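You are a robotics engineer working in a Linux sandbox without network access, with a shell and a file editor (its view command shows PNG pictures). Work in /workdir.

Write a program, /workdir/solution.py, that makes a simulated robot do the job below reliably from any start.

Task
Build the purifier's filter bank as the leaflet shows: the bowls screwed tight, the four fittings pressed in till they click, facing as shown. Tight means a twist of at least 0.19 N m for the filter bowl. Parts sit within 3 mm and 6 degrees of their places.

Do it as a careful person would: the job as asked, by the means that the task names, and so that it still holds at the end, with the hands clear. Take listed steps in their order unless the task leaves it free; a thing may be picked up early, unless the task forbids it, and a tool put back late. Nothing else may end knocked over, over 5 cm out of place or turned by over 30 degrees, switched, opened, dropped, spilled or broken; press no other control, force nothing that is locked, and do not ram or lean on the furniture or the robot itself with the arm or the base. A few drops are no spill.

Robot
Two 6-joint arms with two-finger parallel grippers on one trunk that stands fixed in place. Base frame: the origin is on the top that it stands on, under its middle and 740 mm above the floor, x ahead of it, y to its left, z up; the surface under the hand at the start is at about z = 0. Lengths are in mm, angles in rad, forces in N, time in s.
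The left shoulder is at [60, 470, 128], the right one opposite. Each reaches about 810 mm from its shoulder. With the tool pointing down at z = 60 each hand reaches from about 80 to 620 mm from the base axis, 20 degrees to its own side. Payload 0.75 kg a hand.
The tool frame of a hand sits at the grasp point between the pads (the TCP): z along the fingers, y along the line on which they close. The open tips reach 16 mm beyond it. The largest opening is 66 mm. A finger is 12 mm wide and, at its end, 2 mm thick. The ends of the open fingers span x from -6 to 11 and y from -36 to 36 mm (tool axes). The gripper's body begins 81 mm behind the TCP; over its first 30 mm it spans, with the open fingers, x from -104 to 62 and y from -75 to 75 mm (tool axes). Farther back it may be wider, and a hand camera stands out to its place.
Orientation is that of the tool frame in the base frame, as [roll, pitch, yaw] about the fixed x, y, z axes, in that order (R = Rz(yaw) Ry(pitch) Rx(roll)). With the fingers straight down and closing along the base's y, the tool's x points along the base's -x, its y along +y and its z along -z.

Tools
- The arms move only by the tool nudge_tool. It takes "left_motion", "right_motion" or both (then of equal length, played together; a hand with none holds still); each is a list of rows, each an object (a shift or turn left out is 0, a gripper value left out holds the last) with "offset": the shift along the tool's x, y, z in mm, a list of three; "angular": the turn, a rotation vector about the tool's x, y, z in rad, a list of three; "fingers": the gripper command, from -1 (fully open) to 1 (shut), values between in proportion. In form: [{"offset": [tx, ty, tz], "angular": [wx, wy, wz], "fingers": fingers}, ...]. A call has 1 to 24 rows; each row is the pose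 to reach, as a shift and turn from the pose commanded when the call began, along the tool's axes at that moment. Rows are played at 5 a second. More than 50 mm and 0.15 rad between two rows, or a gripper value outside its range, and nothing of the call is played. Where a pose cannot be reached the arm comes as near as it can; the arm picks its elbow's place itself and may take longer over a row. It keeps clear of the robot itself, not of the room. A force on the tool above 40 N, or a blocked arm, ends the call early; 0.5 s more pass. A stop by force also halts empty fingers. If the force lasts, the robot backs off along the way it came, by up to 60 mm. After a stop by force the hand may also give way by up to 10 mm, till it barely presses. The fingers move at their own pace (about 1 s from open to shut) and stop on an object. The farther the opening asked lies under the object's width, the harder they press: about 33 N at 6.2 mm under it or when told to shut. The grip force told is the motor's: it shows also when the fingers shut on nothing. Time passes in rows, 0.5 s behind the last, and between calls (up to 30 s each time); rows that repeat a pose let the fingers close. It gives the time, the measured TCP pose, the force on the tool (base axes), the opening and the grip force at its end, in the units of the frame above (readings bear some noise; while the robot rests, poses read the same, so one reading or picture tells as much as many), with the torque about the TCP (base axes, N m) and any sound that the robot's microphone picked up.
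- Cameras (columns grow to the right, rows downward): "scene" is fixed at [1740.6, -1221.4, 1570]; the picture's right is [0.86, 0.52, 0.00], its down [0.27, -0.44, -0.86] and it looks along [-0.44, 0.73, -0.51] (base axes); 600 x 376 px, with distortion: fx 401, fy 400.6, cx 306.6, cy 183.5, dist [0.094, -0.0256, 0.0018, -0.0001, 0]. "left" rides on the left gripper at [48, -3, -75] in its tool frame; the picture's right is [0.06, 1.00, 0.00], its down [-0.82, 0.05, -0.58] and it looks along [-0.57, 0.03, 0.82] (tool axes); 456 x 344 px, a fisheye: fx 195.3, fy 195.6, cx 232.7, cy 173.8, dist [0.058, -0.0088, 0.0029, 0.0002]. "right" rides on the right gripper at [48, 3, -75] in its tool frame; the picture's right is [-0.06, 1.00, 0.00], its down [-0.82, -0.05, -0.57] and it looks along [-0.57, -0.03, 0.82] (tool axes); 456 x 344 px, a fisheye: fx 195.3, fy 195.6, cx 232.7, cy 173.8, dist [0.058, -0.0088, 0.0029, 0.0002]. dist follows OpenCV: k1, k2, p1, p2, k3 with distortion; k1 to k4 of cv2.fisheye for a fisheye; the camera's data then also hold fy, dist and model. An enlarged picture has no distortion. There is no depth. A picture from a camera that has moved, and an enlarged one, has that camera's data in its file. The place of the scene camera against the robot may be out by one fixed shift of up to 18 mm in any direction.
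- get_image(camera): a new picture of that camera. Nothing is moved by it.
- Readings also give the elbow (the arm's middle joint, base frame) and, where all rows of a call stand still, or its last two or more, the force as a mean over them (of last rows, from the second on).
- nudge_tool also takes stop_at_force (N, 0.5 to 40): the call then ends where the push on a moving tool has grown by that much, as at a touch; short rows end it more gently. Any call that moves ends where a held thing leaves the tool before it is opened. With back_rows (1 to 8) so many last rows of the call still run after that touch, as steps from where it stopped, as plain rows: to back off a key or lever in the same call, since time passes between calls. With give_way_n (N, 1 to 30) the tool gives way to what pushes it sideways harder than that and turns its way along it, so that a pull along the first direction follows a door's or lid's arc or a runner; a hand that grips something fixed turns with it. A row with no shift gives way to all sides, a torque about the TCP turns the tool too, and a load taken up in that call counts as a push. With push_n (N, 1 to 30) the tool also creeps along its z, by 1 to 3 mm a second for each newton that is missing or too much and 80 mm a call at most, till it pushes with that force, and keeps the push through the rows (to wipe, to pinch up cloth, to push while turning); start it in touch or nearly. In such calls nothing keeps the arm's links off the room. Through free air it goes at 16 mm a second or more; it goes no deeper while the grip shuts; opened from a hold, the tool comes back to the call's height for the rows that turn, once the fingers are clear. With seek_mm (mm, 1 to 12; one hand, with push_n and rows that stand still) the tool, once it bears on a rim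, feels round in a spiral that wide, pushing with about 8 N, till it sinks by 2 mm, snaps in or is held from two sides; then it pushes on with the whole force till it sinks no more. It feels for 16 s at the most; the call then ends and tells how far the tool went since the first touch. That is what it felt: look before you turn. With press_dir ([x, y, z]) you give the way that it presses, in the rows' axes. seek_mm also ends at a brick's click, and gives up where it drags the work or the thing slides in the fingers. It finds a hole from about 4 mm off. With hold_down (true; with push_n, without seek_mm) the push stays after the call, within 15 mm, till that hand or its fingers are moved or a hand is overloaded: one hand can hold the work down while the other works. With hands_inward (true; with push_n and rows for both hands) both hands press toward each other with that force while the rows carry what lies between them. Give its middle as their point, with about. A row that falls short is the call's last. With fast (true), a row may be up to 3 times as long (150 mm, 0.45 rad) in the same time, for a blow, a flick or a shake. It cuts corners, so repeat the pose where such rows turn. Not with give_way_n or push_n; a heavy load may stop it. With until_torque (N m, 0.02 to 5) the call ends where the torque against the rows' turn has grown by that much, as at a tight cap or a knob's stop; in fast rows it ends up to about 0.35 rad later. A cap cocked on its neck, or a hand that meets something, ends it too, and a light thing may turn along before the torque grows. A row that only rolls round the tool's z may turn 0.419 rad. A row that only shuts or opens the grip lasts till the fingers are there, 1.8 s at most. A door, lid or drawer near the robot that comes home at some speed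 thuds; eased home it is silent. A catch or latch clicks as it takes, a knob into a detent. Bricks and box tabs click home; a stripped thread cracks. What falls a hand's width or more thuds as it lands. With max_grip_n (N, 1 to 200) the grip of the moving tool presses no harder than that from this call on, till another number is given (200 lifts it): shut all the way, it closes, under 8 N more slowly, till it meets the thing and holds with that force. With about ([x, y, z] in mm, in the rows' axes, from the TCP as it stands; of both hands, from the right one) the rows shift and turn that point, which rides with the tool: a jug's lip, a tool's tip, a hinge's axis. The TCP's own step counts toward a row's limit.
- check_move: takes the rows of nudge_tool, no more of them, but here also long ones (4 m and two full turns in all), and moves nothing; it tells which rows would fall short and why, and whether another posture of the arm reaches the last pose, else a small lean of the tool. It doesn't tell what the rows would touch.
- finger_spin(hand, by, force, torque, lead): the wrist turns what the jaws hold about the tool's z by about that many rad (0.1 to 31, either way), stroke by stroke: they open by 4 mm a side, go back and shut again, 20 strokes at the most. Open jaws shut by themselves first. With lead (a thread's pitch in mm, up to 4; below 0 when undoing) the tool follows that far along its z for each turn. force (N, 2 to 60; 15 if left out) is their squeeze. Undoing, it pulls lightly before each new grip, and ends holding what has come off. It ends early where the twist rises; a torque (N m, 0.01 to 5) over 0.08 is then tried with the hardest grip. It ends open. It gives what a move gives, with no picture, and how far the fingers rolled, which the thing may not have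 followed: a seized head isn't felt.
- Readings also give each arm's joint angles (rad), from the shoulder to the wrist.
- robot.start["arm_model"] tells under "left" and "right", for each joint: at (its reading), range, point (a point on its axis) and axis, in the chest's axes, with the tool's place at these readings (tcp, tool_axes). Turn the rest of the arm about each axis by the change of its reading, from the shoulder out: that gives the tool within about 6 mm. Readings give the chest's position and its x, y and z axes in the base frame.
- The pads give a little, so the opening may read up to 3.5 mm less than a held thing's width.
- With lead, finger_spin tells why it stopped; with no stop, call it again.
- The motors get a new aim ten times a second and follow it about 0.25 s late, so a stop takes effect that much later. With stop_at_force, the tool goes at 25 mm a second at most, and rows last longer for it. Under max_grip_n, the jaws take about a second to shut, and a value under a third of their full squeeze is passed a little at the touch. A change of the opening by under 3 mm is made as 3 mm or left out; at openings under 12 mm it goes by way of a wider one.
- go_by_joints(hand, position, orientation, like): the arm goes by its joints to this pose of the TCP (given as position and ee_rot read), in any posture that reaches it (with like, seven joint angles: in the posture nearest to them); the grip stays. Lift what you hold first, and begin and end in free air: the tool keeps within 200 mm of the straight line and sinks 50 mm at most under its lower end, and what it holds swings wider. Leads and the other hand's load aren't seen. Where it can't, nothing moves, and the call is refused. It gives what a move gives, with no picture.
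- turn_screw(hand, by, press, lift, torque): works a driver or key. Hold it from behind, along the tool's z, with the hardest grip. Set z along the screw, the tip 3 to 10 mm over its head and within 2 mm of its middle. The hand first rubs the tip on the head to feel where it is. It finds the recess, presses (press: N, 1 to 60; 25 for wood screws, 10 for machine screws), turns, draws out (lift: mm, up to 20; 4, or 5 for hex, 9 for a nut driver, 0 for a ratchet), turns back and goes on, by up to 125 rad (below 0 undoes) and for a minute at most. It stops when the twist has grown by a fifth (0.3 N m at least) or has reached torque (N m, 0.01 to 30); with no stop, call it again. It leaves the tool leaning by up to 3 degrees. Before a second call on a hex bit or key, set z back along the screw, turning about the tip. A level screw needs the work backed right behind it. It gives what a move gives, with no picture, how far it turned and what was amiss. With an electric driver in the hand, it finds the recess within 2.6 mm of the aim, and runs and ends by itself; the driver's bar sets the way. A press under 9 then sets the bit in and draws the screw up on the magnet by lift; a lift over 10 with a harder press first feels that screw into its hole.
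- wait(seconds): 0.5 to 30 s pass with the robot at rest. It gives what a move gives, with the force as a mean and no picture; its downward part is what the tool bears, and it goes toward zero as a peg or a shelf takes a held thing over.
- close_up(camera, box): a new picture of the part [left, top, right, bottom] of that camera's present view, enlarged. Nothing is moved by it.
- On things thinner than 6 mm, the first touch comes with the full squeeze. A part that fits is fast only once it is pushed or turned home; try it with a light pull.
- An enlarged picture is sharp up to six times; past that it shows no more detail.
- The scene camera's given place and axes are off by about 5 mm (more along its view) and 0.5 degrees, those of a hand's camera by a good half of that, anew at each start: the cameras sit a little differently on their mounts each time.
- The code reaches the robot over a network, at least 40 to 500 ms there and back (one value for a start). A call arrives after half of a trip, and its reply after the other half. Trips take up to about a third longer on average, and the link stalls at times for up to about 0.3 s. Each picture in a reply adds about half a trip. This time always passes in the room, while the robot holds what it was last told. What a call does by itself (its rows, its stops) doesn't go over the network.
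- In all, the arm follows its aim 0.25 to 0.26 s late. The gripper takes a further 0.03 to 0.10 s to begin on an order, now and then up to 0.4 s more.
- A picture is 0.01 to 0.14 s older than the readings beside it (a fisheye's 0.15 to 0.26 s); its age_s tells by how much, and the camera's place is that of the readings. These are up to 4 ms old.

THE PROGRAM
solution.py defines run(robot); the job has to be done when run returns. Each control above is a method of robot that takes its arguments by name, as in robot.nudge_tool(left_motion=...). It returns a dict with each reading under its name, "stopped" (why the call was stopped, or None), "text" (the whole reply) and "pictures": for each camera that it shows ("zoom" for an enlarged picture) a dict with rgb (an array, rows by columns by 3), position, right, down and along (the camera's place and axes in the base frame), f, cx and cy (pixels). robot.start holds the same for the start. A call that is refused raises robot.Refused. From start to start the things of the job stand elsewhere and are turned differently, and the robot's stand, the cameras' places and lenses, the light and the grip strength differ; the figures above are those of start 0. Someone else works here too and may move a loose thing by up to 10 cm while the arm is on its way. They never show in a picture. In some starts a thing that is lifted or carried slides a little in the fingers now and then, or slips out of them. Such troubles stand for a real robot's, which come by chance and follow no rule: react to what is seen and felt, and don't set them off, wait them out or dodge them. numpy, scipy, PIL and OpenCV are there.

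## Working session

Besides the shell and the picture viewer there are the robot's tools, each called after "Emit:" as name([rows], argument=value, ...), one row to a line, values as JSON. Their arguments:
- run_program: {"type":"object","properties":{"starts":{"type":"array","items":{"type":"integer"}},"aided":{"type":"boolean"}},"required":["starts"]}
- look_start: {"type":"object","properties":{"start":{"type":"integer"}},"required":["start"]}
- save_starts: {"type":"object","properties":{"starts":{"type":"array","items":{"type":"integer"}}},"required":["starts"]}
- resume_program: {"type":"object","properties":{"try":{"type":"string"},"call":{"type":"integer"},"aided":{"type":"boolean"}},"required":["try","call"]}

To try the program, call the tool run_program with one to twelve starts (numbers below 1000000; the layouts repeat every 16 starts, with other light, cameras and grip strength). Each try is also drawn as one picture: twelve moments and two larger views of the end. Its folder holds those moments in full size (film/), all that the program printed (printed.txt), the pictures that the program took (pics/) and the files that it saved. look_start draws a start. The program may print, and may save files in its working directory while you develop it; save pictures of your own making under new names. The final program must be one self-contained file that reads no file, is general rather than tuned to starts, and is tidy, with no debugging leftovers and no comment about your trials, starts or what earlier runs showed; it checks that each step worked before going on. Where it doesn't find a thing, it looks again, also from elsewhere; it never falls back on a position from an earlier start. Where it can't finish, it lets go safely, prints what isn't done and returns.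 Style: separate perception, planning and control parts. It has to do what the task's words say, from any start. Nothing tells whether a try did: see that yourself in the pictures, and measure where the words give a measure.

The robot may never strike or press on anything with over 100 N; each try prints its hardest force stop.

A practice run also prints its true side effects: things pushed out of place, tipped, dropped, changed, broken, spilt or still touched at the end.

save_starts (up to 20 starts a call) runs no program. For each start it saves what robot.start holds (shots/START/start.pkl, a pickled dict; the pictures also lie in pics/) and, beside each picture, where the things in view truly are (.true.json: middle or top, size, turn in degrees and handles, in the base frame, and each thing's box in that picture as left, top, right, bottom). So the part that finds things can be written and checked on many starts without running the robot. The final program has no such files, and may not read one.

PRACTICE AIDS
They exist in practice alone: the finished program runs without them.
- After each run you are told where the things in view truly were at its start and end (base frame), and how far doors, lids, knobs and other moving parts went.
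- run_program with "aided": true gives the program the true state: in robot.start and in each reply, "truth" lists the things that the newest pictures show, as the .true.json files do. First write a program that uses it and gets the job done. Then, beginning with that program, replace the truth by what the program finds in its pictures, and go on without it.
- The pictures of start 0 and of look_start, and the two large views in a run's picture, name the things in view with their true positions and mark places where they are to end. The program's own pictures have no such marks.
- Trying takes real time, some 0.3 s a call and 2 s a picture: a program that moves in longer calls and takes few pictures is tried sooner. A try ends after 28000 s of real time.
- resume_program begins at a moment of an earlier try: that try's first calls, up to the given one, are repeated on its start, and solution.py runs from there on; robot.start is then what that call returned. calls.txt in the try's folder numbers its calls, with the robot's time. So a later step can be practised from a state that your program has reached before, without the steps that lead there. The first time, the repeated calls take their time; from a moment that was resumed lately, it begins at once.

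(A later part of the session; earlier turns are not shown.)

```bash
cd /workdir; cat src/90_job.py src/70_scout.py
```

```text
# ======================================================================================
# The job
# ======================================================================================

# Once the bowls are on, the hand that reaches these fittings on their tray no longer reaches their
# ports. So they wait loosely in their ports, turned aside, till it is their turn to be fitted.
SET_READY = [(INLET, PORTS[0]), (GAUGE, PORTS[1])]
TURNED_ASIDE = 16 * DEG
ATTEMPTS = 9


class Job:
    """Works through the leaflet's steps, and takes up again what goes wrong."""

    def __init__(self, robot):
        link = Link(robot)
        self.world, self.arms = World(), [Arm(link, "left"), Arm(link, "right")]
        self.scout = Scout(self.world, self.arms)
        self.fitter, self.planner = Fitter(self.scout), self.scout.planner
        self.home = self.working_place = None

    def prepare(self):
        self.scout.calibrate()
        self.scout.survey()
        self.home = self.world.head
        self.persist("finding the parts", self.find_parts)
        self.working_place = self.planner.working_place()

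    def build(self):
        self.work_through(SET_READY, final=False)
        self.work_through(STEPS)
        self.persist("checking the fittings", self.inspect)
        self.work_through(STEPS)

    def work_through(self, steps, final=True):
        for kind, seat in steps:
            if not self.world.is_done(kind, seat):
                note('=== STEP', kind.name, seat[1], final)  #dev
                self.planner.least_room = LEAST_ROOM
                self.keep_head_at(self.working_place, 20, 6 * DEG)
                self.persist(f"fitting the {kind.name}", self.advance, kind, seat, final)

    def inspect(self):
        """Looks at how the fittings face, in case a hand has brushed one."""
        note('=== STEP', 'inspect')  #dev
        for part in self.world.parts:
            if part.kind.facing is not None and self.scout.look_round(self.arms[int(part.seat[1] < 0)], part):
                part.accept(2.5)
        return True

    def persist(self, what, action, *arguments, attempts=ATTEMPTS):
        """Repeats an action till it tells that there is no more to do."""
        for _ in range(attempts):
            try:
                if action(*arguments):
                    return
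            except Trouble as trouble:
                print(f"While {what}: {trouble}.")
                self.recover(trouble)
        raise Hopeless(f"{what} does not work out")

    def recover(self, trouble):
        for arm in self.arms:
            with suppress(Trouble):
                self.fitter.back_out(arm)
        if isinstance(trouble, HeadLost):
            self.scout.refind_head()
        if isinstance(trouble, Cramped):
            self.planner.least_room = TIGHT_ROOM
            self.keep_head_at(self.working_place, 6, 2 * DEG)

    def find_parts(self):
        held = [arm.load.part for arm in self.arms if arm.load]
        for part in self.world.parts:
            if not part.pose and part not in held:
                self.scout.hunt(part)
        return True

    def keep_head_at(self, goal, shift, yaw):
        """Slides the head toward or away from the robot, and turns it, if it is too far from a pose."""
        def slide():
            head = self.world.head
            if abs(head.p[0] - goal.p[0]) < shift and abs(wrap(head.yaw - goal.yaw)) < yaw:
                return True
            note('slide from', head.p, round(head.yaw / DEG, 1), 'to', goal.p, round(goal.yaw / DEG, 1))  #dev
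            self.fitter.slide_head(upright((goal.p[0], head.p[1], 0), goal.yaw))
            return False

        with suppress(Hopeless):
            self.persist("sliding the head", slide, attempts=3)

    def advance(self, kind, seat, final):
        """Does the next thing that brings a part of some kind onto a seat."""
        there, yaw = self.world.part_on(seat, kind), None if final else kind.facing + TURNED_ASIDE
        if there and (there.done if final else abs(wrap(there.pose.yaw - yaw)) < 7 * DEG):
            return True
        self.find_parts()
        target = self.planner.stand_on(kind, seat, final, yaw)
        holder = next((arm for arm in self.arms if arm.load), None)
        if holder:
            self.fitter.deliver(holder, target)
        elif there and kind is BOWL and there.pose.p[2] < COLLAR_TOP - 2:
            self.fitter.tighten(there)
        elif there and kind is SEAL:
            move = self.planner.pushing(there)
            if not move.arm:
                raise Cramped("neither hand can push the seal down")
            note('PUSH', round(move.cost, 1), move.arm.side, 'hd/lean', [round(a / DEG) for t in [move.pose @ move.grasp.tool] for a in (bearing(t.axis), np.arccos(-t.axis[2]))])  #dev
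            self.fitter.push_down(move)
        else:
            parts = [there] if there else [part for part in self.world.parts if part.kind is kind and not part.done]
            move = min((self.planner.route(part, target) for part in parts), key=lambda move: move.cost)
            if not move.arm:
                raise Cramped(f"there is no way to get the {kind.name} to its seat")
            note('MOVE', round(move.cost, 1), move.arm.side, move.pose.p.round(), '->', move.target.seat, 'hd/lean', [round(a / DEG) for t in [move.pose @ move.grasp.tool] for a in (bearing(t.axis), np.arccos(-t.axis[2]))])  #dev
            self.fitter.carry(move)
        return False

    def tidy_up(self):
        """Puts down what is still held, puts the head back where it stood, and takes the hands clear."""
        for arm in self.arms:
            if arm.load:
                with suppress(Trouble):
                    self.fitter.lay_down(arm)
        note('=== STEP', 'tidy')  #dev
        if self.home:
            self.keep_head_at(self.home, 22, 12 * DEG)
        for arm in self.arms:
            with suppress(Trouble):
                self.scout.park(arm)

    def report(self):
        missing = [f"{kind.name} ({'port' if kind.clicks else 'socket'} {(PORTS if kind.clicks else SOCKETS).index(seat) + 1})"
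                   for kind, seat in STEPS if not self.world.is_done(kind, seat)]
        print("Not done: " + ", ".join(missing) + "." if missing else "The filter bank is built.")


def run(robot):
    job = Job(robot)
    try:
        job.prepare()
        job.build()
    except (Trouble, Hopeless) as trouble:
        print(f"Giving up: {trouble}.")
    job.tidy_up()
    job.report()
# ======================================================================================
# Skills: getting about and looking
# ======================================================================================

# The views of the head from which an arm is calibrated: distance, heading, lean and roll.
CALIBRATION_VIEWS = [(230, 0.5, 0.15, 0.2), (190, 0.7, 0.55, 0.0), (190, 0.0, 0.75, 0.6),
                     (130, -0.3, 0.3, -0.3), (130, -0.1, 0.1, 0.9), (130, 0.6, 0.3, -0.6)]
SPARE_VIEWS = [(250, 0.0, 0.3, 0.0), (200, 0.4, 0.4, 0.5), (160, 0.2, 0.5, -0.4), (160, 0.3, 0.2, 0.4)]
HEAD_GUESS = upright((460, 0, 0))
HEAD_CORNERS = [(x, y, COLLAR_TOP) for x in (-55, 60) for y in (-135, 135)]
TRAY_PLACES = [(400, 260), (560, 260), (560, 450), (400, 470)]
SEARCH_PLACES = [(x, y, 0) for x in (330, 470, 610) for y in range(-600, 601, 200)]


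class Scout:
    """Takes the hands to where they have to be, and looks through their cameras."""

    def __init__(self, world, arms):
        self.world, self.arms = world, arms
        self.planner, self.tracker = Planner(world, arms), Tracker(world)

    # -- getting about -------------------------------------------------------------------

    def transfer(self, arm, goal, opening=None):
        arm.follow(self.planner.path(arm, goal, opening or 0), rest=2, opening=opening)
        if not arm.in_step:
            arm.travel(goal)

    def park(self, arm):
        if np.linalg.norm(arm.tool.p - parking(arm).p) > 40:
            self.transfer(arm, parking(arm))

    def go(self, arm, goal, opening=None):
        """Takes one hand to a pose, with the other one out of its way."""
        self.park(self.planner.other(arm))
        self.transfer(arm, goal, opening)

    def go_to_see(self, arm, target, *way):
        """Points a hand at a target, if there is room for that."""
        tool = viewpoint(arm, target, *way)
        if self.planner.room().clearance(arm, tool, FULL_OPENING, load=arm.load) < 7:
            return False
        with suppress(Trouble):
            self.go(arm, tool, None if arm.load else FULL_OPENING)
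            return True
        return False

    # -- the first look round ------------------------------------------------------------

    def calibrate(self):
        """Finds the head, and from several views of it the errors of both arms."""
        sightings = []
        for arm in self.arms:
            arm.travel(Pose((350, arm.sign * 430, 300), tool_axes(0, 0.1)))
        for arm in self.arms:
            count = 0
            for way in CALIBRATION_VIEWS + SPARE_VIEWS:
                if count < len(CALIBRATION_VIEWS):
                    count += self.sight_head(arm, way, sightings, count)
            if count < 4:
                raise Trouble(f"the {arm.side} hand does not find the filter head")
            arm.move(Pose((350, arm.sign * 330, 280), tool_axes(-arm.sign * 0.4, 0.2)))

    def sight_head(self, arm, way, sightings, count):
        head = self.world.head or HEAD_GUESS
        arm.move(viewpoint(arm, head.at(Z * COLLAR_TOP), *way), rest=2)
        view = arm.look(head.at(HEAD_CORNERS), 15 if count else 45)
        body, fit = uncertain(HEAD.shape, head, 4, 4, 4, 0.02, 0.02, 0.02), Fit()
        if count >= 2:
            fit = fit_body(view, body, (), (14, 10, 6, 4, 3))
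        if not is_met(fit, 0.55):
            body, fit = find_head(view) or (body, fit)
        if not is_met(fit, 0.5):
            return False
        sightings.append(Sighting.of(arm.model, view.q, view, body, fit))
        guess = self.world.head or upright(body.pose.p * [1, 1, 0], body.pose.yaw)
        self.world.head = calibrate([other.model for other in self.arms], sightings, guess)[0]
        note('calib', arm.side, fit.count, round(fit.share, 2), self.world.head.p, round(self.world.head.yaw / DEG, 1))  #dev
        return True

    def survey(self):
        """Looks at the leaflet and over both trays."""
        views = {}
        for arm in self.arms:
            tools = [Pose((420, arm.sign * 330, 300), tool_axes(-arm.sign * 1.9, 0.55))]
            tools += [viewpoint(arm, np.array([x, arm.sign * y, 0.0]), 290) for x, y in TRAY_PLACES]
            views[arm] = [self.wide_view(arm, tool) for tool in tools]
            arm.move(parking(arm), speed=Arm.FAST)
        self.tracker.find_leaflet([view for arm in self.arms for view in views[arm][:2]])
        for lean in (0.4, 0.7):
            if not self.world.leaflet:
                tools = [Pose((480, arm.sign * 280, 320), tool_axes(-arm.sign * 2.1, lean)) for arm in self.arms]
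                self.tracker.find_leaflet([self.wide_view(arm, tool) for arm, tool in zip(self.arms, tools)])
        if not self.world.leaflet:
            raise Trouble("the leaflet is not found, so the arms cannot keep clear of it")
        for arm, kinds in zip(self.arms, TRAYS):
            parts = [part for part in self.world.parts if part.kind in kinds]
            area = np.sort([[260, arm.sign * 100], [700, arm.sign * 620]], axis=0)
            self.tracker.find_parts(views[arm], parts, area, True)
        self.tracker.note_trays()

    @staticmethod
    def wide_view(arm, tool):
        arm.move(tool, speed=230, rest=2)
        return arm.look()

    # -- looking again -------------------------------------------------------------------

    def hunt(self, part):
        """Searches for a missing part, beginning where it is likely to be."""
        near = np.array([470, 330 if part.kind in TRAYS[0] else -400, 0]) if part.near is None else part.near
        places = sorted(SEARCH_PLACES, key=lambda place: np.linalg.norm((place - near)[:2]))
        for place in np.array([near * [1, 1, 0], *places], float):
            arm, views = self.arms[int(place[1] < 0)], []
            for way in ((-0.3, 0.2, 0.0), (0.5, 0.2, 0.5), (0.1, 0.1, 0.0), (0.8, 0.4, 0.0)):
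                if len(views) < 2 and self.go_to_see(arm, place, 270, *way):
                    views.append(arm.look())
            if views:
                self.tracker.find_parts(views, [part], [place[:2] - 130, place[:2] + 130], False)
            if part.pose:
                return
        raise Hopeless(f"the {part.kind.name} is not found")

    def see_head(self, arm, seat=(0, 0)):
        """The head's pose as an arm sees it round a seat."""
        near = np.clip([(seat[0] + x, seat[1] + y, COLLAR_TOP) for x in (-85, 85) for y in (-95, 95)],
                       (-55, -140, 0), (65, 140, COLLAR_TOP))
        pose = self.tracker.follow_head(arm.look(self.world.head.at(near), 6), arm.load)
        pose = pose or self.tracker.follow_head(arm.look(), arm.load)
        if not pose:
            raise HeadLost("the filter head is not where it was")
        return pose

    def refind_head(self):
        """Looks for the head from above, first where it was and then all over."""
        for arm, way in product(self.arms, SPARE_VIEWS[:2]):
            if self.go_to_see(arm, self.world.head.at(Z * 90), *way):
                view = arm.look(self.world.head.at(HEAD_CORNERS), 45)
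                if self.tracker.follow_head(view, arm.load):
                    return
                old, found = self.world.head, find_head(view)
                self.world.head = upright(found[0].pose.p * [1, 1, 0], found[0].pose.yaw) if found else old
                if found and self.tracker.follow_head(view, arm.load):
                    return
                self.world.head = old
        raise Hopeless("the filter head is not found")

    def see_part(self, arm, part, height_spread=2.5):
        """Whether a part is where it is believed to be. The belief is refined if so."""
        head = self.see_head(arm, part.seat) if part.seat else None
        skin = self.world.pose_of(part).at(part.kind.shape.skin)
        view = arm.look(np.vstack([skin + Z * z * height_spread for z in (-2, 2)]), 14)
        if part.seat:
            return self.tracker.follow_seated(view, head, part, height_spread)
        return self.tracker.follow_loose(view, part)

    def look_round(self, arm, part):
        """Whether a part is where it is believed to be, as seen from one of several sides."""
        middle, looks = self.world.pose_of(part).at(part.kind.middle), 0
        for other, heading in product((arm, self.planner.other(arm)), (0.0, 0.7, -0.5)):
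            if looks < 3 and self.go_to_see(other, middle, 110 + part.kind.height / 2, heading, 0.15):
                looks += 1
                if self.see_part(other, part, 20 if part.kind is SEAL and part.seat else 4):
                    return True
        return False

    def examine(self, arm, part):
        return self.see_part(arm, part) or self.look_round(arm, part)

    def confirm(self, arm, part):
        """Makes sure that a part is where it is believed to be."""
        if not self.examine(arm, part):
            if not part.seat:
                self.tracker.doubt(part)
            self.world.lose(part, self.world.pose_of(part).at(part.kind.middle))
            raise Trouble(f"the {part.kind.name} is not where it should be")

    def check_load(self, arm):
        """Sees how the held part lies in the hand."""
        load = arm.load
        seen = self.tracker.follow_load(arm.look((arm.tool @ load.hold).at(load.part.kind.shape.skin), 12), load)
        if not seen and not arm.grips(load.width):
            arm.load = None
            self.world.lose(load.part, arm.tool.p)
            raise Trouble(f"the {load.part.kind.name} has slipped out")
```

```bash
cd /workdir; cat src/24_things.py src/45_tracking.py
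```

```text
# --------------------------------------------------------------------------------------
# The head, the leaflet and the parts
# --------------------------------------------------------------------------------------

# The head's frame has its origin on the table, x toward the ports and y from IN to OUT.
SOCKETS = [(-17.0, y) for y in (-82.0, 0.0, 82.0)]
PORTS = [(46.1, y) for y in (-123.0, -41.0, 41.0, 123.0)]
DECK, COLLAR_TOP, PEG_TOP, PORT_TOP, TUBE_TOP, CAP_TOP = 24.0, 40.0, 47.0, 38.2, 121.0, 127.0
WALL_X, WALL_TOP = -66.5, 47.0
TRAY_TOP, TRAY_RIM, HOLDER_FLOOR = 4.0, 13.0, 6.0
LOOSE = 31.0   # the height of the foot of a fitting or bowl that stands loosely on its seat
PERCH = 117.5  # that of a seal that has just been set onto its tube
THREAD_START, PITCH = 32.5, 3.0


def head_shape():
    shape = Shape(spots=[(x, y, DECK) for x in (20, 55) for y in (-82, 0, 82)])
    shape.line((62.5, -135, DECK), (62.5, 135, DECK))
    shape.block((-66, 66), (-150, 150), (0, DECK)).block((WALL_X - 2, WALL_X + 2), (-150, 150), (0, WALL_TOP))
    for xy in SOCKETS:
        shape.rim(COLLAR_TOP, 32.8, xy).rim(COLLAR_TOP, 27.55, xy).pillar(DECK, COLLAR_TOP, 32.8, xy)
        shape.rim(PEG_TOP, 3.75, xy).wall(38, 44, 5.54, xy).solid(DECK, PEG_TOP - 1.5, 5.5, xy)
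    for xy in PORTS:
        shape.rim(PORT_TOP, 4.87, xy).rim(PORT_TOP, 10.35, xy).solid(DECK, PORT_TOP, 10.35, xy)
    return shape


def leaflet_shape():
    """A board that leans back from its front edge, which is the frame's y axis, over a flat base."""
    board = np.array([[0, -210, 1], [0, 210, 1], [-133, 210, 269], [-133, -210, 269]], float)
    back = np.array([[-193, -210, 1], [-193, 210, 1]], float)
    shape = Shape(blocks=[np.vstack([board, back])], spots=list(0.93 * board + 0.07 * board.mean(0)), spacing=14.0)
    for a, b in zip([*board, *back], [*np.roll(board, 1, axis=0), *board[:2]]):
        shape.line(a, b)
    return shape


def sleeve(height, radius, bore, chamfer):
    """A hollow cylinder whose bore is chamfered at both ends."""
    shape = Shape().wall(1, height - 1, radius).solid(chamfer + 0.3, height - chamfer - 0.3, radius - 0.1)
    return shape.rim(0.5, radius).rim(height - 0.5, radius).rim(chamfer, bore).rim(height - chamfer, bore)


def bowl_shape():
    shape = Shape().rim(0, 25.6).wall(1, 15, 25.6).rim(15, 29).rim(19, 29).wall(72, 107, 26.1)
    shape.grain = [point for z in (27, 40, 53, 66) for point in circle(Z * z, Z, 22, 7)]
    shape.spots = [point for z in (33, 70, 102) for point in circle(Z * z, Z, 20, 6)]
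    return shape.rim(108, 26.1).rim(112, 22.2).solid(1, 107, 25.4).solid(15.3, 18.7, 28.8).pillar(0, 111, 26)


def stem():
    return Shape(spacing=3.0).drum((0, 0, 1), (0, 0, 12), 4.4)


def elbow_shape():
    """An elbow whose branch points along x."""
    shape = stem().drum((0, 0, 12.7), (0, 0, 36), 8.0).rim(38, 6.0).drum((21.4, 0, 29), (23.1, 0, 29), 6.05)
    root, end = np.array([[4.0, 0, 29], [20.5, 0, 29]])
    shape.rims += [(end, X, 7.5), (end + 2.6 * X, X, 2.9)]
    shape.walls.append((root, end, 7.5))
    shape.solids.append((root, end - 0.3 * X, 7.4))
    return shape


def gauge_shape():
    """A gauge whose dial faces along x."""
    shape = stem().drum((-6.7, 0, 42), (8.3, 0, 42), 19.0).solid(12, 24, 6.4)
    shape.rims.append((np.array([-8.8, 0, 42]), X, 17.05))
    return shape


@dataclass(eq=False)
class Kind:
    """A kind of thing. A part's frame has its origin at the middle of its foot, z up."""

    name: str
    shape: Shape
    colour: str
    height: float = 0.0
    radius: float = 100.0
    grasps: list = ()
    entries: tuple = ()      # the heights at which its foot passes onto or into something
    home: float = 0.0        # the height of its foot in its seat
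    push: float = 0.0        # the most force in N with which it is pressed home
    facing: float = None     # the yaw that it has in its seat, unless it is round
    clicks: bool = False
    reversible: bool = False

    @property
    def middle(self):
        return Z * self.height / 2

    def alike(self, pose):
        """The poses that cannot be told from this one."""
        ends = [pose]
        if self.reversible and pose.axis[2] < 0.7:
            ends.append(pose @ Pose(2 * self.middle, turn(X * np.pi)))
        yaws = np.arange(-180, 180, 10) * DEG if self.facing is None else [0.0]
        return [end @ upright((0, 0, 0), yaw) for end in ends for yaw in yaws]

    def faces_right(self, pose, tolerance=25 * DEG):
        return self.facing is None or abs(wrap(pose.yaw - self.facing)) < tolerance

    def lying(self, level):
        """The poses in which it can lie along x on a level surface, its middle over the origin."""
        rolls = [0.0] if self.facing is None else [self.facing, self.facing + np.pi]
        return [Pose((-self.height / 2, 0, level + self.radius), turn(Y * np.pi / 2) @ turn(Z * roll))
                for roll in rolls if self.height > 2 * self.radius]


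STEEP, SLANTED = (5, 15, 25, 33, 40), (5, 15, 25, 35, 45, 55)


def long_grasps(height, width, top, lying_pad):
    """Grasps near the top of a long part, and across its middle for when it lies."""
    return (grasps((0, 0, top), width, [0], SLANTED + (-25, -45), 4.0)
            + grasps((0, 0, 0.45 * height), width, [0], (-90, 90, -105, 105), lying_pad, cost=-3.0))


def cartridge(name, colour):
    return Kind(f"{name} cartridge", sleeve(79, 19, 9.75, 1.55), colour, 79, 19, long_grasps(79, 38, 64, 2.0),
                (TUBE_TOP,), 34.3, 25.0, reversible=True)


def fitting(name, shape, colour, height, radius, ways, facing):
    return Kind(name, shape, colour, height, radius, ways, (PORT_TOP,), 26.0, 34.0, facing, clicks=True)


# To slide the head, the open fingers straddle its back wall, or its outer bowls once these are tight.
WALL_FORKS = [grasp for y, skew in product((-138, -122, -108, 108, 122, 138), (0, -15, 15))
              for grasp in grasps((WALL_X, y, 40), 15, [skew - 90 * np.sign(y)], (-25, -10, 5, 15, 25, 35), 8.0,
                                  cost=abs(skew) / 30)]
BOWL_FORKS = [grasp for (x, y), skew in product(SOCKETS[::2], (0, 15, 30))
              for grasp in grasps((x, y, 120), 63, [(skew - 90) * np.sign(y)], (5, 15, 25, 35, 45), 6.0, cost=skew / 30)]
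ELBOW_GRASPS = (grasps((1, 0, 29), 16, (0, 180), (-40, -25, -10) + SLANTED, 6.0, 16.5)
                + grasps((7.5, 0, 29), 31, (-90, 90), (-45, 15, 45), 9.0, 16.5, 2.0))
GAUGE_GRASPS = (grasps((0, 0, 45), 17, (-90, 90), (-40, -25, -10) + SLANTED, 6.0)
                + grasps((0, 0, 42), 38, (0, 180), (-45, -10) + SLANTED[:-1], 9.0, cost=0.3)
                + rim_grasps((0, 0, 42), 38, (90, 100, 110, 120), (15, 25, 35, 45, 50), 9.5, 0.6))
STOPPER_GRASPS = grasps((0, 0, 24), 18, [0], SLANTED + (40, 50, -15, -40, -45, -50), 8.0, 16.5)
# A seal is carried by its wall. It is tight on its tube: it is slid down by its rim, which
# keeps it square, and if need be pressed home with the fingertips.
SEAL_GRASPS = [grasp for y, lean in product((-12.1, 12.1), STEEP)
               for grasp in grasps((0.11 * lean, y, 7), 7.8, [0], [lean], above=4.3)]
SEAL_SLIDES, SEAL_PRESSES = corner_grasps((-1.5, 0, 3.2), 32), corner_grasps((0.8, 0, 9.3), 23)

HEAD = Kind("filter head", head_shape(), "white")
LEAFLET = Kind("leaflet", leaflet_shape(), "white")
HOLDER, PEG = Shape().drum((0, 0, -2), (0, 0, 12.3), 9.0), Shape().solid(0, 22, 5.5)
TUBE = Kind("core tube", sleeve(96, 8.9, 5.85, 0.8), "grey", 96, 9, long_grasps(96, 18, 80, 9.0),
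            (PEG_TOP,), 25.0, 15.0, reversible=True)
SEAL = Kind("rubber seal", sleeve(9.3, 16, 9.6, 1.35), "red", 9.3, 16, SEAL_GRASPS,
            (TUBE_TOP,), 25.0, 34.0, reversible=True)
SEDIMENT, CARBON, MINERAL = cartridge("sediment", "white"), cartridge("carbon", "black"), cartridge("mineral", "blue")
CAP = Kind("end cap", Shape().drum((0, 0, 0.3), (0, 0, 12.75), 17).rim(14, 15.8), "green", 14, 17,
           grasps((0, 0, 9), 34, [0], STEEP, above=3.5), (TUBE_TOP,), 113.3, 25.0)
BOWL = Kind("filter bowl", bowl_shape(), "clear", 112, 26, long_grasps(112, 53, 96, 2.0), (CAP_TOP, COLLAR_TOP), 25.0)
INLET = fitting("blue inlet elbow", elbow_shape(), "blue", 38, 8, ELBOW_GRASPS, -np.pi / 2)
OUTLET = fitting("yellow outlet elbow", elbow_shape(), "yellow", 38, 8, ELBOW_GRASPS, np.pi / 2)
GAUGE = fitting("pressure gauge", gauge_shape(), "black", 61, 8.5, GAUGE_GRASPS, 0.0)
STOPPER = fitting("red stopper", stem().drum((0, 0, 12), (0, 0, 28.7), 9.0).rim(30, 7.8), "red", 30, 9,
                  STOPPER_GRASPS, None)

TRAYS = [(TUBE, SEAL, INLET, OUTLET, GAUGE, STOPPER), (SEDIMENT, CARBON, MINERAL, CAP, BOWL)]   # left, right
# The leaflet's steps. Within a step the seat that is farthest from the parts' tray comes first.
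STEPS = ([(TUBE, xy) for xy in SOCKETS] + [(SEAL, xy) for xy in SOCKETS]
         + list(zip((MINERAL, CARBON, SEDIMENT), SOCKETS[::-1]))
         + [(CAP, xy) for xy in SOCKETS[::-1]] + [(BOWL, xy) for xy in SOCKETS[::-1]]
         + [(INLET, PORTS[0]), (OUTLET, PORTS[3]), (GAUGE, PORTS[1]), (STOPPER, PORTS[2])])


@dataclass(eq=False)
class Part:
    """One part. Its pose is in the base frame while it is loose, in the head's while it is on
    a seat, and None while it is held or not found; then it is likely to be near some point. It is
    done once it was felt and seen to be home."""

    kind: Kind
    pose: Pose = None
    seat: tuple = None
    done: bool = False
    near: np.ndarray = None
    clicked: bool = False    # a fitting was heard to click home
    turned: float = 0.0      # how far a bowl has been screwed down

    def accept(self, tolerance):
        """Counts it as done if it faces the right way and is no more than so far over its home."""
        self.done = self.pose.p[2] < self.kind.home + tolerance and self.kind.faces_right(self.pose, 4 * DEG)
        if self.done:
            self.pose = upright((*self.seat, self.kind.home), self.pose.yaw)


@dataclass
class Load:
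    """A held part, its pose in the tool's frame, and its width between the jaws."""

    part: Part
    hold: Pose
    width: float


class World:
    """Where everything is believed to be."""

    def __init__(self):
        self.head, self.leaflet = None, None
        self.parts = [Part(kind) for kind, _ in STEPS]
        self.holders = []     # the pegs and holders on the trays
        self.clearings = []   # the middles of the trays

    def pose_of(self, part):
        return self.head @ part.pose if part.seat else part.pose

    def set(self, part, pose, seat=None):
        part.pose, part.seat = self.head.inverse() @ pose if seat else pose, seat

    @staticmethod
    def lose(part, near):
        part.pose, part.seat, part.done, part.near, part.turned = None, None, False, near, 0.0

    def part_on(self, seat, kind):
        return next((part for part in self.parts if part.seat == seat and part.kind is kind), None)

    def is_done(self, kind, seat):
        return any(part.done for part in self.parts if part.seat == seat and part.kind is kind)

    def body_of(self, part):
        return Body(part.kind.shape, self.pose_of(part))

    def part_bodies(self, but=None):
        return [self.body_of(part) for part in self.parts if part.pose and part is not but] + self.holders

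    def fixtures(self):
        return [Body(kind.shape, pose) for kind, pose in ((HEAD, self.head), (LEAFLET, self.leaflet)) if pose]

    def bodies(self, but=None):
        return self.fixtures() + self.part_bodies(but)

    def with_head_at(self, pose):
        moved = copy(self)
        moved.head = pose
        return moved
# --------------------------------------------------------------------------------------
# Keeping the world up to date
# --------------------------------------------------------------------------------------

# The match from which on a search believes in a thing, in the order in which they are searched for.
LEAST_MATCH = {SEAL: 0.45, OUTLET: 0.14, INLET: 0.12, STOPPER: 0.3, CAP: 0.35, MINERAL: 0.38, CARBON: 0.38,
               TUBE: 0.38, GAUGE: 0.28, SEDIMENT: 0.4, BOWL: 0.2}
LEAFLET_AREA = [[200, -220], [440, 220]]


def rests(kind, as_laid_out):
    """The ways in which a kind of part may rest: as on its tray, or in any way."""
    yaws = [0] if kind.facing is None else kind.facing / DEG + np.arange(-20, 21 if as_laid_out else 340, 20)
    found = [Rest(Pose(Z * (HOLDER_FLOOR if kind.clicks else TRAY_TOP)), np.array(yaws) * DEG)]
    if kind is BOWL or not as_laid_out:
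        yaws = np.arange(0, 180 if kind.reversible else 360, 9 if kind.height > 70 else 20) * DEG
        found += [Rest(pose, yaws, 5.0 if kind.height > 70 else 3.5) for pose in kind.lying(TRAY_TOP / 2)]
    return found


def is_met(fit, share, count=20):
    return fit.count >= count and fit.share >= share


def shown(view, kind, pose):
    """How well a view bears out, by colour and edges, that a kind of thing has a pose."""
    return float(match([Clues(view)], kind, pose, np.zeros((1, 3)), 0.6)[0])


def is_seen(view, kind, body, fit):
    return is_met(fit, 0.3 if kind is BOWL else 0.4, 12) and shown(view, kind, body.pose) > (0.08 if kind is BOWL else 0.18)


class Tracker:
    """Brings the world up to date from views."""

    def __init__(self, world):
        self.world = world
        self.doubted = []    # the places at which a close look did not find a part
        self.phantoms = []   # those at which that happened twice

    def doubt(self, part):
        body = self.world.body_of(part)
        if any(np.linalg.norm(body.pose.p - point) < 10 for point in self.doubted):
            self.phantoms.append(body)
        self.doubted.append(body.pose.p)

    def find_leaflet(self, views):
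        clues = [Clues(view, self.world.bodies()) for view in views]
        found = search(clues, LEAFLET, [Rest(Pose(), np.arange(-30, 31, 4) * DEG, 9.0)], LEAFLET_AREA, least=0.3)
        note('leaflet', [(round(s, 2), p.p, round(p.yaw / DEG)) for s, p in found])  #dev
        self.world.leaflet = found[0][1] if found else None

    def find_parts(self, views, parts, area, as_laid_out):
        """Searches an area for missing parts."""
        clues = [Clues(view, self.world.bodies() + self.phantoms) for view in views]
        for kind, least in LEAST_MATCH.items():
            wanted = [part for part in parts if part.kind is kind]
            found = search(clues, kind, rests(kind, as_laid_out), area, len(wanted), least) if wanted else []
            if wanted: note('found', kind.name, len(wanted), [(round(s, 2), p.p.round(), round(p.axis[2], 1)) for s, p in found])  #dev
            for part, (_, pose) in zip(wanted, found):
                self.world.set(part, pose)

    def note_trays(self):
        """Takes the trays' pegs, holders and middles from the parts as they are laid out."""
        world = self.world
        standing = [part for part in world.parts if part.pose and part.pose.axis[2] > 0.7]
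        world.holders = [Body(HOLDER if part.kind.clicks else PEG, part.pose) for part in standing
                         if part.kind.clicks or part.kind is TUBE]
        rows = [[part.pose.p for part in standing if part.kind in kinds] for kinds in ((SEAL,), (SEDIMENT, CARBON, MINERAL))]
        world.clearings = [np.median(row, axis=0) for row in rows if row]

    def follow_head(self, view, load=None):
        """The head's pose as a view has it, which takes in the errors that the arm has there, or None."""
        world = self.world
        others = world.part_bodies() + ([Body(load.part.kind.shape, view.tool @ load.hold)] if load else [])
        for shift, yaw in ((3, 0.015), (12, 0.08)):
            body = uncertain(HEAD.shape, world.head, shift, shift, 1, 0.004, 0.004, yaw)
            fit = locate(view, body, others)
            note('head', view.index, fit.count, round(fit.share, 2), world.head.twist_to(body.pose) * [1, 1, 1, 57, 57, 57])  #dev
            if is_met(fit, 0.42, 40):
                world.head = upright(body.pose.p * [1, 1, 0], body.pose.yaw)
                return body.pose
        return None

    def follow_loose(self, view, part):
        """Whether a part that rests on a tray or the table is still about where it was."""
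        kind, lies = part.kind, part.pose.axis[2] < 0.7
        tilt, yaw = (0.02, 0.1) if lies else (0.01, 0.0 if kind.facing is None else 0.15)
        body = uncertain(kind.shape, part.pose, 4, 4, 1.5, tilt, tilt, yaw, frame=Pose(part.pose.at(kind.middle)))
        fit = locate(view, body, self.world.bodies(part))
        note('loose', kind.name, view.index, fit.count, round(fit.share, 2), part.pose.twist_to(body.pose) * [1, 1, 1, 57, 57, 57], 'match', round(shown(view, kind, body.pose), 2))  #dev
        if not is_seen(view, kind, body, fit):
            return False
        self.world.set(part, body.pose if lies else upright(body.pose.p, body.pose.yaw))
        return True

    def follow_seated(self, view, head, part, height_spread):
        """Whether a part is on its seat of the head as this arm sees that."""
        kind, prior = part.kind, head @ upright((*part.seat, part.pose.p[2]), part.pose.yaw)
        body = uncertain(kind.shape, prior, 0.6, 0.6, height_spread, 0.015, 0.015, 0.0 if kind.facing is None else 0.12)
        others = [other for other in self.world.with_head_at(head).bodies(part) if kind is not BOWL or other.shape is HEAD.shape]
        fit = locate(view, body, others)
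        note('seated', kind.name, view.index, fit.count, round(fit.share, 2), (head.inverse() @ body.pose).p - [*part.seat, 0], body.pose.axis[:2] * 57, 'yaw', round((head.inverse() @ body.pose).yaw / DEG, 1), 'match', round(shown(view, kind, body.pose), 2))  #dev
        if not is_seen(view, kind, body, fit):
            return False
        part.pose = head.inverse() @ body.pose
        return True

    def follow_load(self, view, load):
        """Whether a held part is in the hand, and how it lies there."""
        kind = load.part.kind
        for scale in (1, 3):
            body = uncertain(kind.shape, view.tool @ load.hold, 2.5 * scale, 0.6, 2.5 * scale, 0.02, 0.06 * scale, 0.02,
                             frame=view.tool @ Pose(Z * 5))
            fit = locate(view, body)
            hold = view.tool.inverse() @ body.pose
            note('load', kind.name, view.index, fit.count, round(fit.share, 2), load.hold.twist_to(hold) * [1, 1, 1, 57, 57, 57], 'match', round(shown(view, kind, body.pose), 2))  #dev
            if is_seen(view, kind, body, fit) and kind.shape.contains(hold.local(PAD), 8):
                load.hold = hold
                return True
        return False
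```

```bash
cd /workdir; cat src/50_control.py; cat dev/recorder.py dev/lg.sh dev/tr.sh dev/showv.py
```

```text
# ======================================================================================
# Control
# ======================================================================================


class Trouble(Exception):
    """A step did not work out."""


class Stopped(Trouble):
    """A move was cut short."""


class HeadLost(Trouble):
    """The head has to be searched for."""


class Cramped(Trouble):
    """No arm gets at something with the head where it is."""


class Hopeless(Exception):
    """The job cannot go on."""


class Link:
    """The calls to the robot, its latest readings and the sounds that it has heard."""

    ROWS_A_CALL = 24

    def __init__(self, robot):
        self.robot, self.readings, self.sounds = robot, robot.start, ""

    def call(self, name, **arguments):
        try:
            reply = getattr(self.robot, name)(**arguments)
        except self.robot.Refused as refusal:
            raise Trouble(f"the robot refused {name}: {refusal}") from None
        if "left_position" in reply:
            self.readings = reply
        self.sounds += str(reply.get("heard", ""))
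        return reply

    def nudge(self, motions, opening=None, **options):
        """Sends, for one arm or for both, a list of commanded poses as rows."""
        fingers = {} if opening is None else {"fingers": float(np.clip(1 - 2 * opening / FULL_OPENING, -1, 1))}
        for first in range(0, max(map(len, motions.values())), self.ROWS_A_CALL):
            batches = {arm: poses[first:first + self.ROWS_A_CALL] for arm, poses in motions.items()}
            rows = {f"{arm.side}_motion": [{"offset": step.p.tolist(), "angular": turn_vector(step.R).tolist(), **fingers}
                                           for step in (arm.commanded.inverse() @ pose for pose in batch)]
                    for arm, batch in batches.items()}
            stopped = self.call("nudge_tool", **rows, **options)["stopped"]
            for arm, batch in batches.items():
                arm.commanded = arm.kinematics.forward(arm.q - arm.sag) if stopped else batch[-1]
                arm.in_step = arm.in_step and not stopped
            if stopped:
                raise Stopped(stopped)


class Arm:
    """Moves one hand along true poses.

    A soft joint rests off its aim by a sag that wanders slowly, and trails it by a friction
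    band in the way that it moves. Both are added to the aims, and the sag is learnt anew after
    each move through free air."""

    SAG = np.array([0.0, 0.022, 0.007, 0.0, 0.001, 0.0])
    BAND = np.array([0.002, 0.019, 0.005, 0.0015, 0.003, 0.002])
    STIFFNESS = np.array([200.0, 185.0, 315.0, 95.0, 150.0, 20.0])
    ROW_MM, ROW_RAD, ROW_TIME = 48.0, 0.145, 0.2
    FAST = 190.0
    WIDE_BOX = (112, 4, 352, 204)

    def __init__(self, link, side):
        self.link, self.side, self.sign = link, side, 1 if side == "left" else -1
        start = link.robot.start
        self.kinematics = Kinematics(np.add(start["chest position"], start["arm_model"][side]["point"][1]))
        self.model = ArmModel(self.kinematics, self.read_pose().inverse() @ camera_pose(start["pictures"][side]))
        self.sag = self.SAG.copy()
        self.commanded, self.in_step = self.read_pose(), False
        self.load = None

    # -- readings ------------------------------------------------------------------------

    def reading(self, name):
        return self.link.readings[f"{self.side}_{name}"]

    def read_pose(self):
        return Pose(self.reading("position"), Rotation.from_euler("xyz", self.reading("ee_rot")).as_matrix())

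    @property
    def q(self):
        return self.kinematics.inverse(self.read_pose())

    @property
    def tool(self):
        return self.model.tool(self.q)

    @property
    def opening(self):
        return self.reading("grip_width")

    @property
    def twist(self):
        """The torque in N m that resists a clockwise turn about the upright, from the wrist's roll."""
        axis = self.read_pose().axis
        return float(np.dot(self.reading("ft_torque"), axis) / axis[2])

    def grips(self, width):
        return width - 4.5 < self.opening < width + 2

    def box_round(self, points, border):
        """The part of this hand's picture that takes in some points and some pixels round them."""
        lens = self.link.robot.start["pictures"][self.side]
        size = np.array(lens["rgb"].shape[1::-1])
        pixels = np.clip(lens_pixels(lens, self.tool @ self.model.mount, points), 0, size)
        low, high = pixels.min(0) - border, pixels.max(0) + border
        grow = np.maximum(76 - (high - low), 0) / 2
        return np.r_[np.maximum(low - grow, 0), np.minimum(high + grow, size)]

    def look(self, points=None, border=12):
        """A close view of some points from this hand's camera, or else a wide one."""
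        box = self.WIDE_BOX if points is None else self.box_round(points, border)
        picture = self.link.call("close_up", camera=self.side, box=[int(round(b)) for b in box])["pictures"]["zoom"]
        q = self.model.readings_of(picture)
        view = View(picture, self.model.tool(q) @ self.model.mount)
        view.q, view.tool = q, self.model.tool(q)
        for piece in finger_pieces(self.opening, 1.5):
            view.cover(view.tool.at(piece), view.clear)
        return view

    # -- moves ---------------------------------------------------------------------------

    def travel(self, tool):
        """Goes to a pose by the joints, which also makes the commanded pose known."""
        commanded = self.kinematics.forward(self.model.readings(tool) - self.sag)
        reply = self.link.call("go_by_joints", hand=self.side, position=commanded.p.tolist(),
                               orientation=Rotation.from_matrix(commanded.R).as_euler("xyz").tolist())
        self.commanded, self.in_step = commanded, not reply["stopped"]
        if reply["stopped"]:
            self.commanded = self.kinematics.forward(self.q - self.sag)
            raise Stopped(reply["stopped"])

    def aims(self, path):
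        """The joints' aims that make them go through some readings."""
        aims, anchor, way = [], self.q, np.zeros(6)
        for q in path:
            moving = np.abs(q - anchor) > 0.0012
            way = np.where(moving, np.sign(q - anchor), way)
            anchor = np.where(moving, q, anchor)
            aims.append(q - self.sag + way * self.BAND)
        return aims

    def play(self, aims, opening=None, **options):
        """Sends joint aims, in rows that are short enough."""
        poses, last = [], self.commanded
        for aim in aims:
            pose = self.kinematics.forward(aim)
            twist = last.twist_to(pose)
            count = int(max(np.linalg.norm(twist[:3]) / self.ROW_MM, np.linalg.norm(twist[3:]) / self.ROW_RAD)) + 1
            poses += [last.twisted(twist * (i + 1) / count) for i in range(count)]
            last = pose
        self.link.nudge({self: poses}, opening, **options)

    def follow(self, path, rest=1, opening=None, free=True, **options):
        """Goes through joint readings, one a row."""
        aims = self.aims(path)
        self.play(aims + aims[-1:] * rest, opening, **options)
        if free:
            miss = self.q - path[-1]
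            self.sag = self.SAG + np.clip(self.sag + 0.6 * miss - self.SAG, -0.012, 0.012)
            self.in_step = self.in_step and np.abs(miss).max() < 0.035

    def line(self, start, end, speed):
        """The readings, one a row, along a straight line."""
        twist = start.twist_to(end)
        count = int(np.ceil(twist_length(twist) / (self.ROW_TIME * speed) - 0.01))
        return [self.model.readings(start.twisted(twist * (i + 1) / count)) for i in range(count)]

    def arc(self, start, end):
        """The readings, one a row, of a move in which all joints turn evenly."""
        a, b = self.model.readings(start), self.model.readings(end)
        tools = [self.kinematics.forward(q) for q in np.linspace(a, b, 7)]
        longest = max(twist_length(first.twist_to(second)) for first, second in zip(tools, tools[1:]))
        return list(np.linspace(a, b, int(6 * longest / (self.ROW_TIME * self.FAST)) + 2)[1:])

    def move(self, *poses, speed=150.0, **options):
        """Takes the tool along straight lines through these poses."""
        path = [q for a, b in zip((self.tool, *poses), poses) for q in self.line(a, b, speed)]
        self.follow(path or [self.model.readings(poses[-1])], **options)

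    def settle(self, tool, point, tolerance, tries=3):
        """Corrects the hand till a point that it carries lies near enough to where this pose puts it."""
        for _ in range(tries):
            if np.linalg.norm(self.tool.at(tool.local(point)) - point) < tolerance:
                return
            self.move(tool)

    def give(self, point, force):
        """How far the joints give when a point of the hand presses down with a force."""
        return self.kinematics.jacobian(self.q, point)[2] * -force / 1000 / self.STIFFNESS

    def hardness(self, point):
        """The force in N with which a point of the hand presses for each mm that it is held up."""
        return float(-1 / (self.kinematics.jacobian(self.q, point)[2] @ self.give(point, 1.0)))

    def press(self, tools, point, force):
        """Goes through poses, one a row, while a point of the hand presses down with a force."""
        aims = np.array(self.aims([self.model.readings(tool) for tool in tools])) + self.give(point, force)
        self.play([*aims, aims[-1]])

    def relax(self):
        """Takes the strain off the arm, so that it does not spring when it lets go."""
        self.move(self.tool, free=False)

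    def grip(self, opening):
        self.link.nudge({self: [self.commanded] * 2}, opening)


def move_together(ends, speed):
    """Takes both hands along straight lines to their ends in the same time."""
    starts = {arm: arm.tool for arm in ends}
    twists = {arm: starts[arm].twist_to(end) for arm, end in ends.items()}
    count = int(max(map(twist_length, twists.values())) / (Arm.ROW_TIME * speed)) + 1
    shares = [*np.linspace(0, 1, count + 1)[1:], 1.0]
    paths = {arm: [arm.model.readings(starts[arm].twisted(twists[arm] * share)) for share in shares] for arm in ends}
    next(iter(ends)).link.nudge({arm: [arm.kinematics.forward(aim) for aim in arm.aims(paths[arm])] for arm in ends})
import pickle, time, traceback, builtins
np.set_printoptions(suppress=True,linewidth=220,precision=1)
LOG=[]; OUT=open('out.txt','w'); ARMS=[]; VIEWS=[]; FITS=[]; T0=time.time(); NOW=[0.]
def say(*a):
    a=[str(x).replace("np.float64","").replace("array","") for x in a]
    builtins.print(f'[{len(LOG)} {NOW[0]:.0f}s]',*a,file=OUT,flush=True)
note=say
def print(*a):
    say('PRINT',*a)
    if not str(a[0]).startswith('While'): builtins.print(*a)
_call=Link.call
def _logged(self,name,**k):
    t=time.time(); r=_call(self,name,**k); NOW[0]=r.get('time',NOW[0])
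    LOG.append((name,k,{a:b for a,b in r.items() if a not in('pictures','text')},{a.side:(a.commanded.p,a.commanded.R) for a in ARMS},time.time()-t))
    if r.get('stopped'): say('STOPPED',name,r['stopped'])
    extra=[l for l in r['text'].split('\n') if l and not l.startswith(('time','left_','right_','chest','left joints','right joints','taken','stops so far','head pan')) and 'times; it has' not in l]
    if extra: say('TEXT',extra)
    return r
Link.call=_logged
_init=Arm.__init__
def _init2(self,*a,**k): _init(self,*a,**k); ARMS.append(self)
Arm.__init__=_init2
_look=Arm.look
def _look2(self,*a,**k):
    v=_look(self,*a,**k)
    VIEWS.append(dict(call=len(LOG),side=self.side,png=cv2.imencode('.png',v.rgb.astype(np.uint8))[1],f=v.f,cx=v.centre[0],cy=v.centre[1],p=v.pose.p,R=v.pose.R,q=v.q,tool=(v.tool.p,v.tool.R),opening=self.opening,truth=LOG[-1][2].get('truth')))
    v.index=len(VIEWS)-1
    return v
Arm.look=_look2
SHAPES={id(k.shape):k.name for k in (HEAD,LEAFLET,*LEAST_MATCH)}; SHAPES[id(HOLDER)]='HOLDER'; SHAPES[id(PEG)]='PEG'
_locate=locate
def locate(view,body,others=(),*a,**k):
    prior=body.pose; fit=_locate(view,body,others,*a,**k)
    FITS.append(dict(view=view.index,who=traceback.extract_stack(limit=2)[0].name,name=SHAPES.get(id(body.shape)),prior=(prior.p,prior.R),spread=body.spread,pose=(body.pose.p,body.pose.R),count=fit.count,share=fit.share,others=[(SHAPES.get(id(o.shape)),o.pose.p,o.pose.R) for o in others]))
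    return fit
def dump():
    pickle.dump(dict(log=LOG,views=VIEWS,fits=FITS,errors={a.side:a.model.errors for a in ARMS},mounts={a.side:(a.model.nominal_mount.p,a.model.nominal_mount.R) for a in ARMS}),open('log.pkl','wb'))
    say('real time',round(time.time()-T0),'cpu',round(time.process_time()),'pictures',len(VIEWS))
def tr(r,name): return [t for t in r['truth'] if t['name']==name]
# ---- states for resuming
OPT=dict(RESUME=None,STOP_AT=None,MAX_TIME=1e9,MAX_TROUBLES=1e9,PUT_BACK=True)
class Abort(BaseException): pass
JOB=[]
def _p(p): return None if p is None else (p.p,p.R)
def _u(p): return None if p is None else Pose(*p)
def save_state():
    j=JOB[0]; w=j.world; st=j.arms[0].link.robot.start
    pickle.dump(dict(start={k:v for k,v in st.items() if k!='truth'},head=_p(w.head),leaflet=_p(w.leaflet),parts=[(_p(p.pose),p.seat,p.done,p.near,p.clicked,p.turned) for p in w.parts],
        holders=[(b.shape is PEG,_p(b.pose)) for b in w.holders],clearings=w.clearings,home=_p(j.home),working=_p(j.working_place),
        arms=[(a.model.errors,a.sag,_p(a.commanded),a.in_step) for a in j.arms]),open(f'state_{len(LOG)+OFFSET[0]}.pkl','wb'))
OFFSET=[0]
def note(*a):
    say(*a)
    if a[0] in ('MOVE','PUSH','stroke'): save_state()
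    if a[0]=='=== STEP':
        save_state()
        if OPT['STOP_AT'] and OPT['STOP_AT'] in ' '.join(map(str,a[1:])): raise Abort()
    if NOW[0]>OPT['MAX_TIME']: raise Abort()
_jinit=Job.__init__
def _jinit2(self,robot): _jinit(self,robot); JOB.append(self)
Job.__init__=_jinit2
class Proxy:
    def __init__(self,robot,start): self._r,self.start=robot,start
    def __getattr__(self,n): return getattr(self._r,n)
def resumed(robot,path):
    s=pickle.load(open('/workdir/runs/'+path,'rb')); j=Job(Proxy(robot,s['start'])); w=j.world
    OFFSET[0]=int(path.split('_')[-1].split('.')[0])
    w.head,w.leaflet,w.clearings,j.home,j.working_place=_u(s['head']),_u(s['leaflet']),s['clearings'],_u(s['home']),_u(s['working'])
    for p,(pose,seat,done,near,*more) in zip(w.parts,s['parts']): p.pose,p.seat,p.done,p.near,p.clicked,p.turned=_u(pose),seat,done,near,*(more or (False,0.))
    w.holders=[Body(PEG if peg else HOLDER,_u(p)) for peg,p in s['holders']]
    for a,(e,sag,c,step) in zip(j.arms,s['arms']): a.model.errors,a.sag,a.commanded,a.in_step=e,sag,_u(c),step
    j.arms[0].link.call('wait',seconds=0.5)
    return j
def recorded(f):
    def g(robot):
        try:
            if OPT['RESUME']:
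                j=resumed(robot,OPT['RESUME'])
                if OPT.get('EXPERIMENT'): OPT['EXPERIMENT'](j)
                else:
                    try: (j.work_through(STEPS),j.persist('checking',j.inspect),j.work_through(STEPS)) if any(p.done for p in j.world.parts) else j.build()
                    except (Trouble,Hopeless) as t: print(f'Giving up: {t}.')
                    j.tidy_up(); j.report()
            else: f(robot)
        except Abort: say('ABORTED')
        except Exception: say(traceback.format_exc()); builtins.print('EXCEPTION')
        dump()
    return g
#!/bin/bash
# lg.sh run first last [exclude-regex] : compact log between call numbers
awk -v a=$2 -v b=$3 '{n=substr($1,2)+0; if($1!~/^\[/ || (n>=a&&n<=b))print}' /workdir/runs/$1/out.txt | grep -v "head pan\|TEXT \['stop\|${4:-hover\|calib\|\] head }" | sed 's/  */ /g; s/\[ /[/g; s/ \]/]/g' | cut -c1-170
#!/bin/bash
# tr.sh run [starts]: troubles with their step
r=$1; shift
for d in ${@:-$(ls -d /workdir/runs/${r}_start* | sed 's/.*start//' | sort -n)}; do echo "## $d $(tail -1 /workdir/runs/${r}_start$d/out.txt | cut -c1-70)"
awk '/=== STEP/{step=$0; sub(/.*STEP /,"",step)} /PRINT|Traceback|leant|ABORT/&&!/Not done|is built/{l=$0; sub(/PRINT While /,"",l); sub(/fitting the [a-z ]*: /,"",l); print substr(l,1,105) " <" substr(step,1,26) ">"}' /workdir/runs/${r}_start$d/out.txt | head -${N:-9}; done
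"""showv.py run cols scale i j k... : mosaic of logged views with their last fits -> view/a.png (o = with overlay)"""
from sf import *
SH={k.name:k.shape for k in (HEAD,LEAFLET,*LEAST_MATCH)}; SH.update(HOLDER=HOLDER,PEG=PEG)
def bodies_of(f): return Body(SH[f['name']],Pose(*f['pose']),f['spread']),[Body(SH[n],Pose(p,R)) for n,p,R in f['others']]
if __name__=='__main__':
    cols=int(sys.argv[2]); sc=float(sys.argv[3]); ims=[]; d=loadrun(sys.argv[1])
    for a in sys.argv[4:]:
        if 'start' in a: d=loadrun(a); continue
        o=a.endswith('o'); a=a.strip('o')
        for k in (range(int(a.split(':')[0]),min(int(a.split(':')[1] or 9999),len(d['views']))) if ':' in a else [int(a)]):
            v=d['views'][k]; i=v['rgb'].copy(); fs=[f for f in d.get('fits',[]) if f['view']==k]
            if o and fs: b,others=bodies_of(fs[-1]); i=overlay(mkview(v),[b],1,8,others=others)
            if sc!=1: i=cv2.resize(i,None,fx=sc,fy=sc,interpolation=cv2.INTER_AREA if sc<1 else cv2.INTER_CUBIC)
            cv2.putText(i,f"{k} {v['side'][0]} c{v['call']}",(3,14),0,0.5,(255,0,255),1); ims.append(i)
    save('a.png',mosaic(ims,cols))
```

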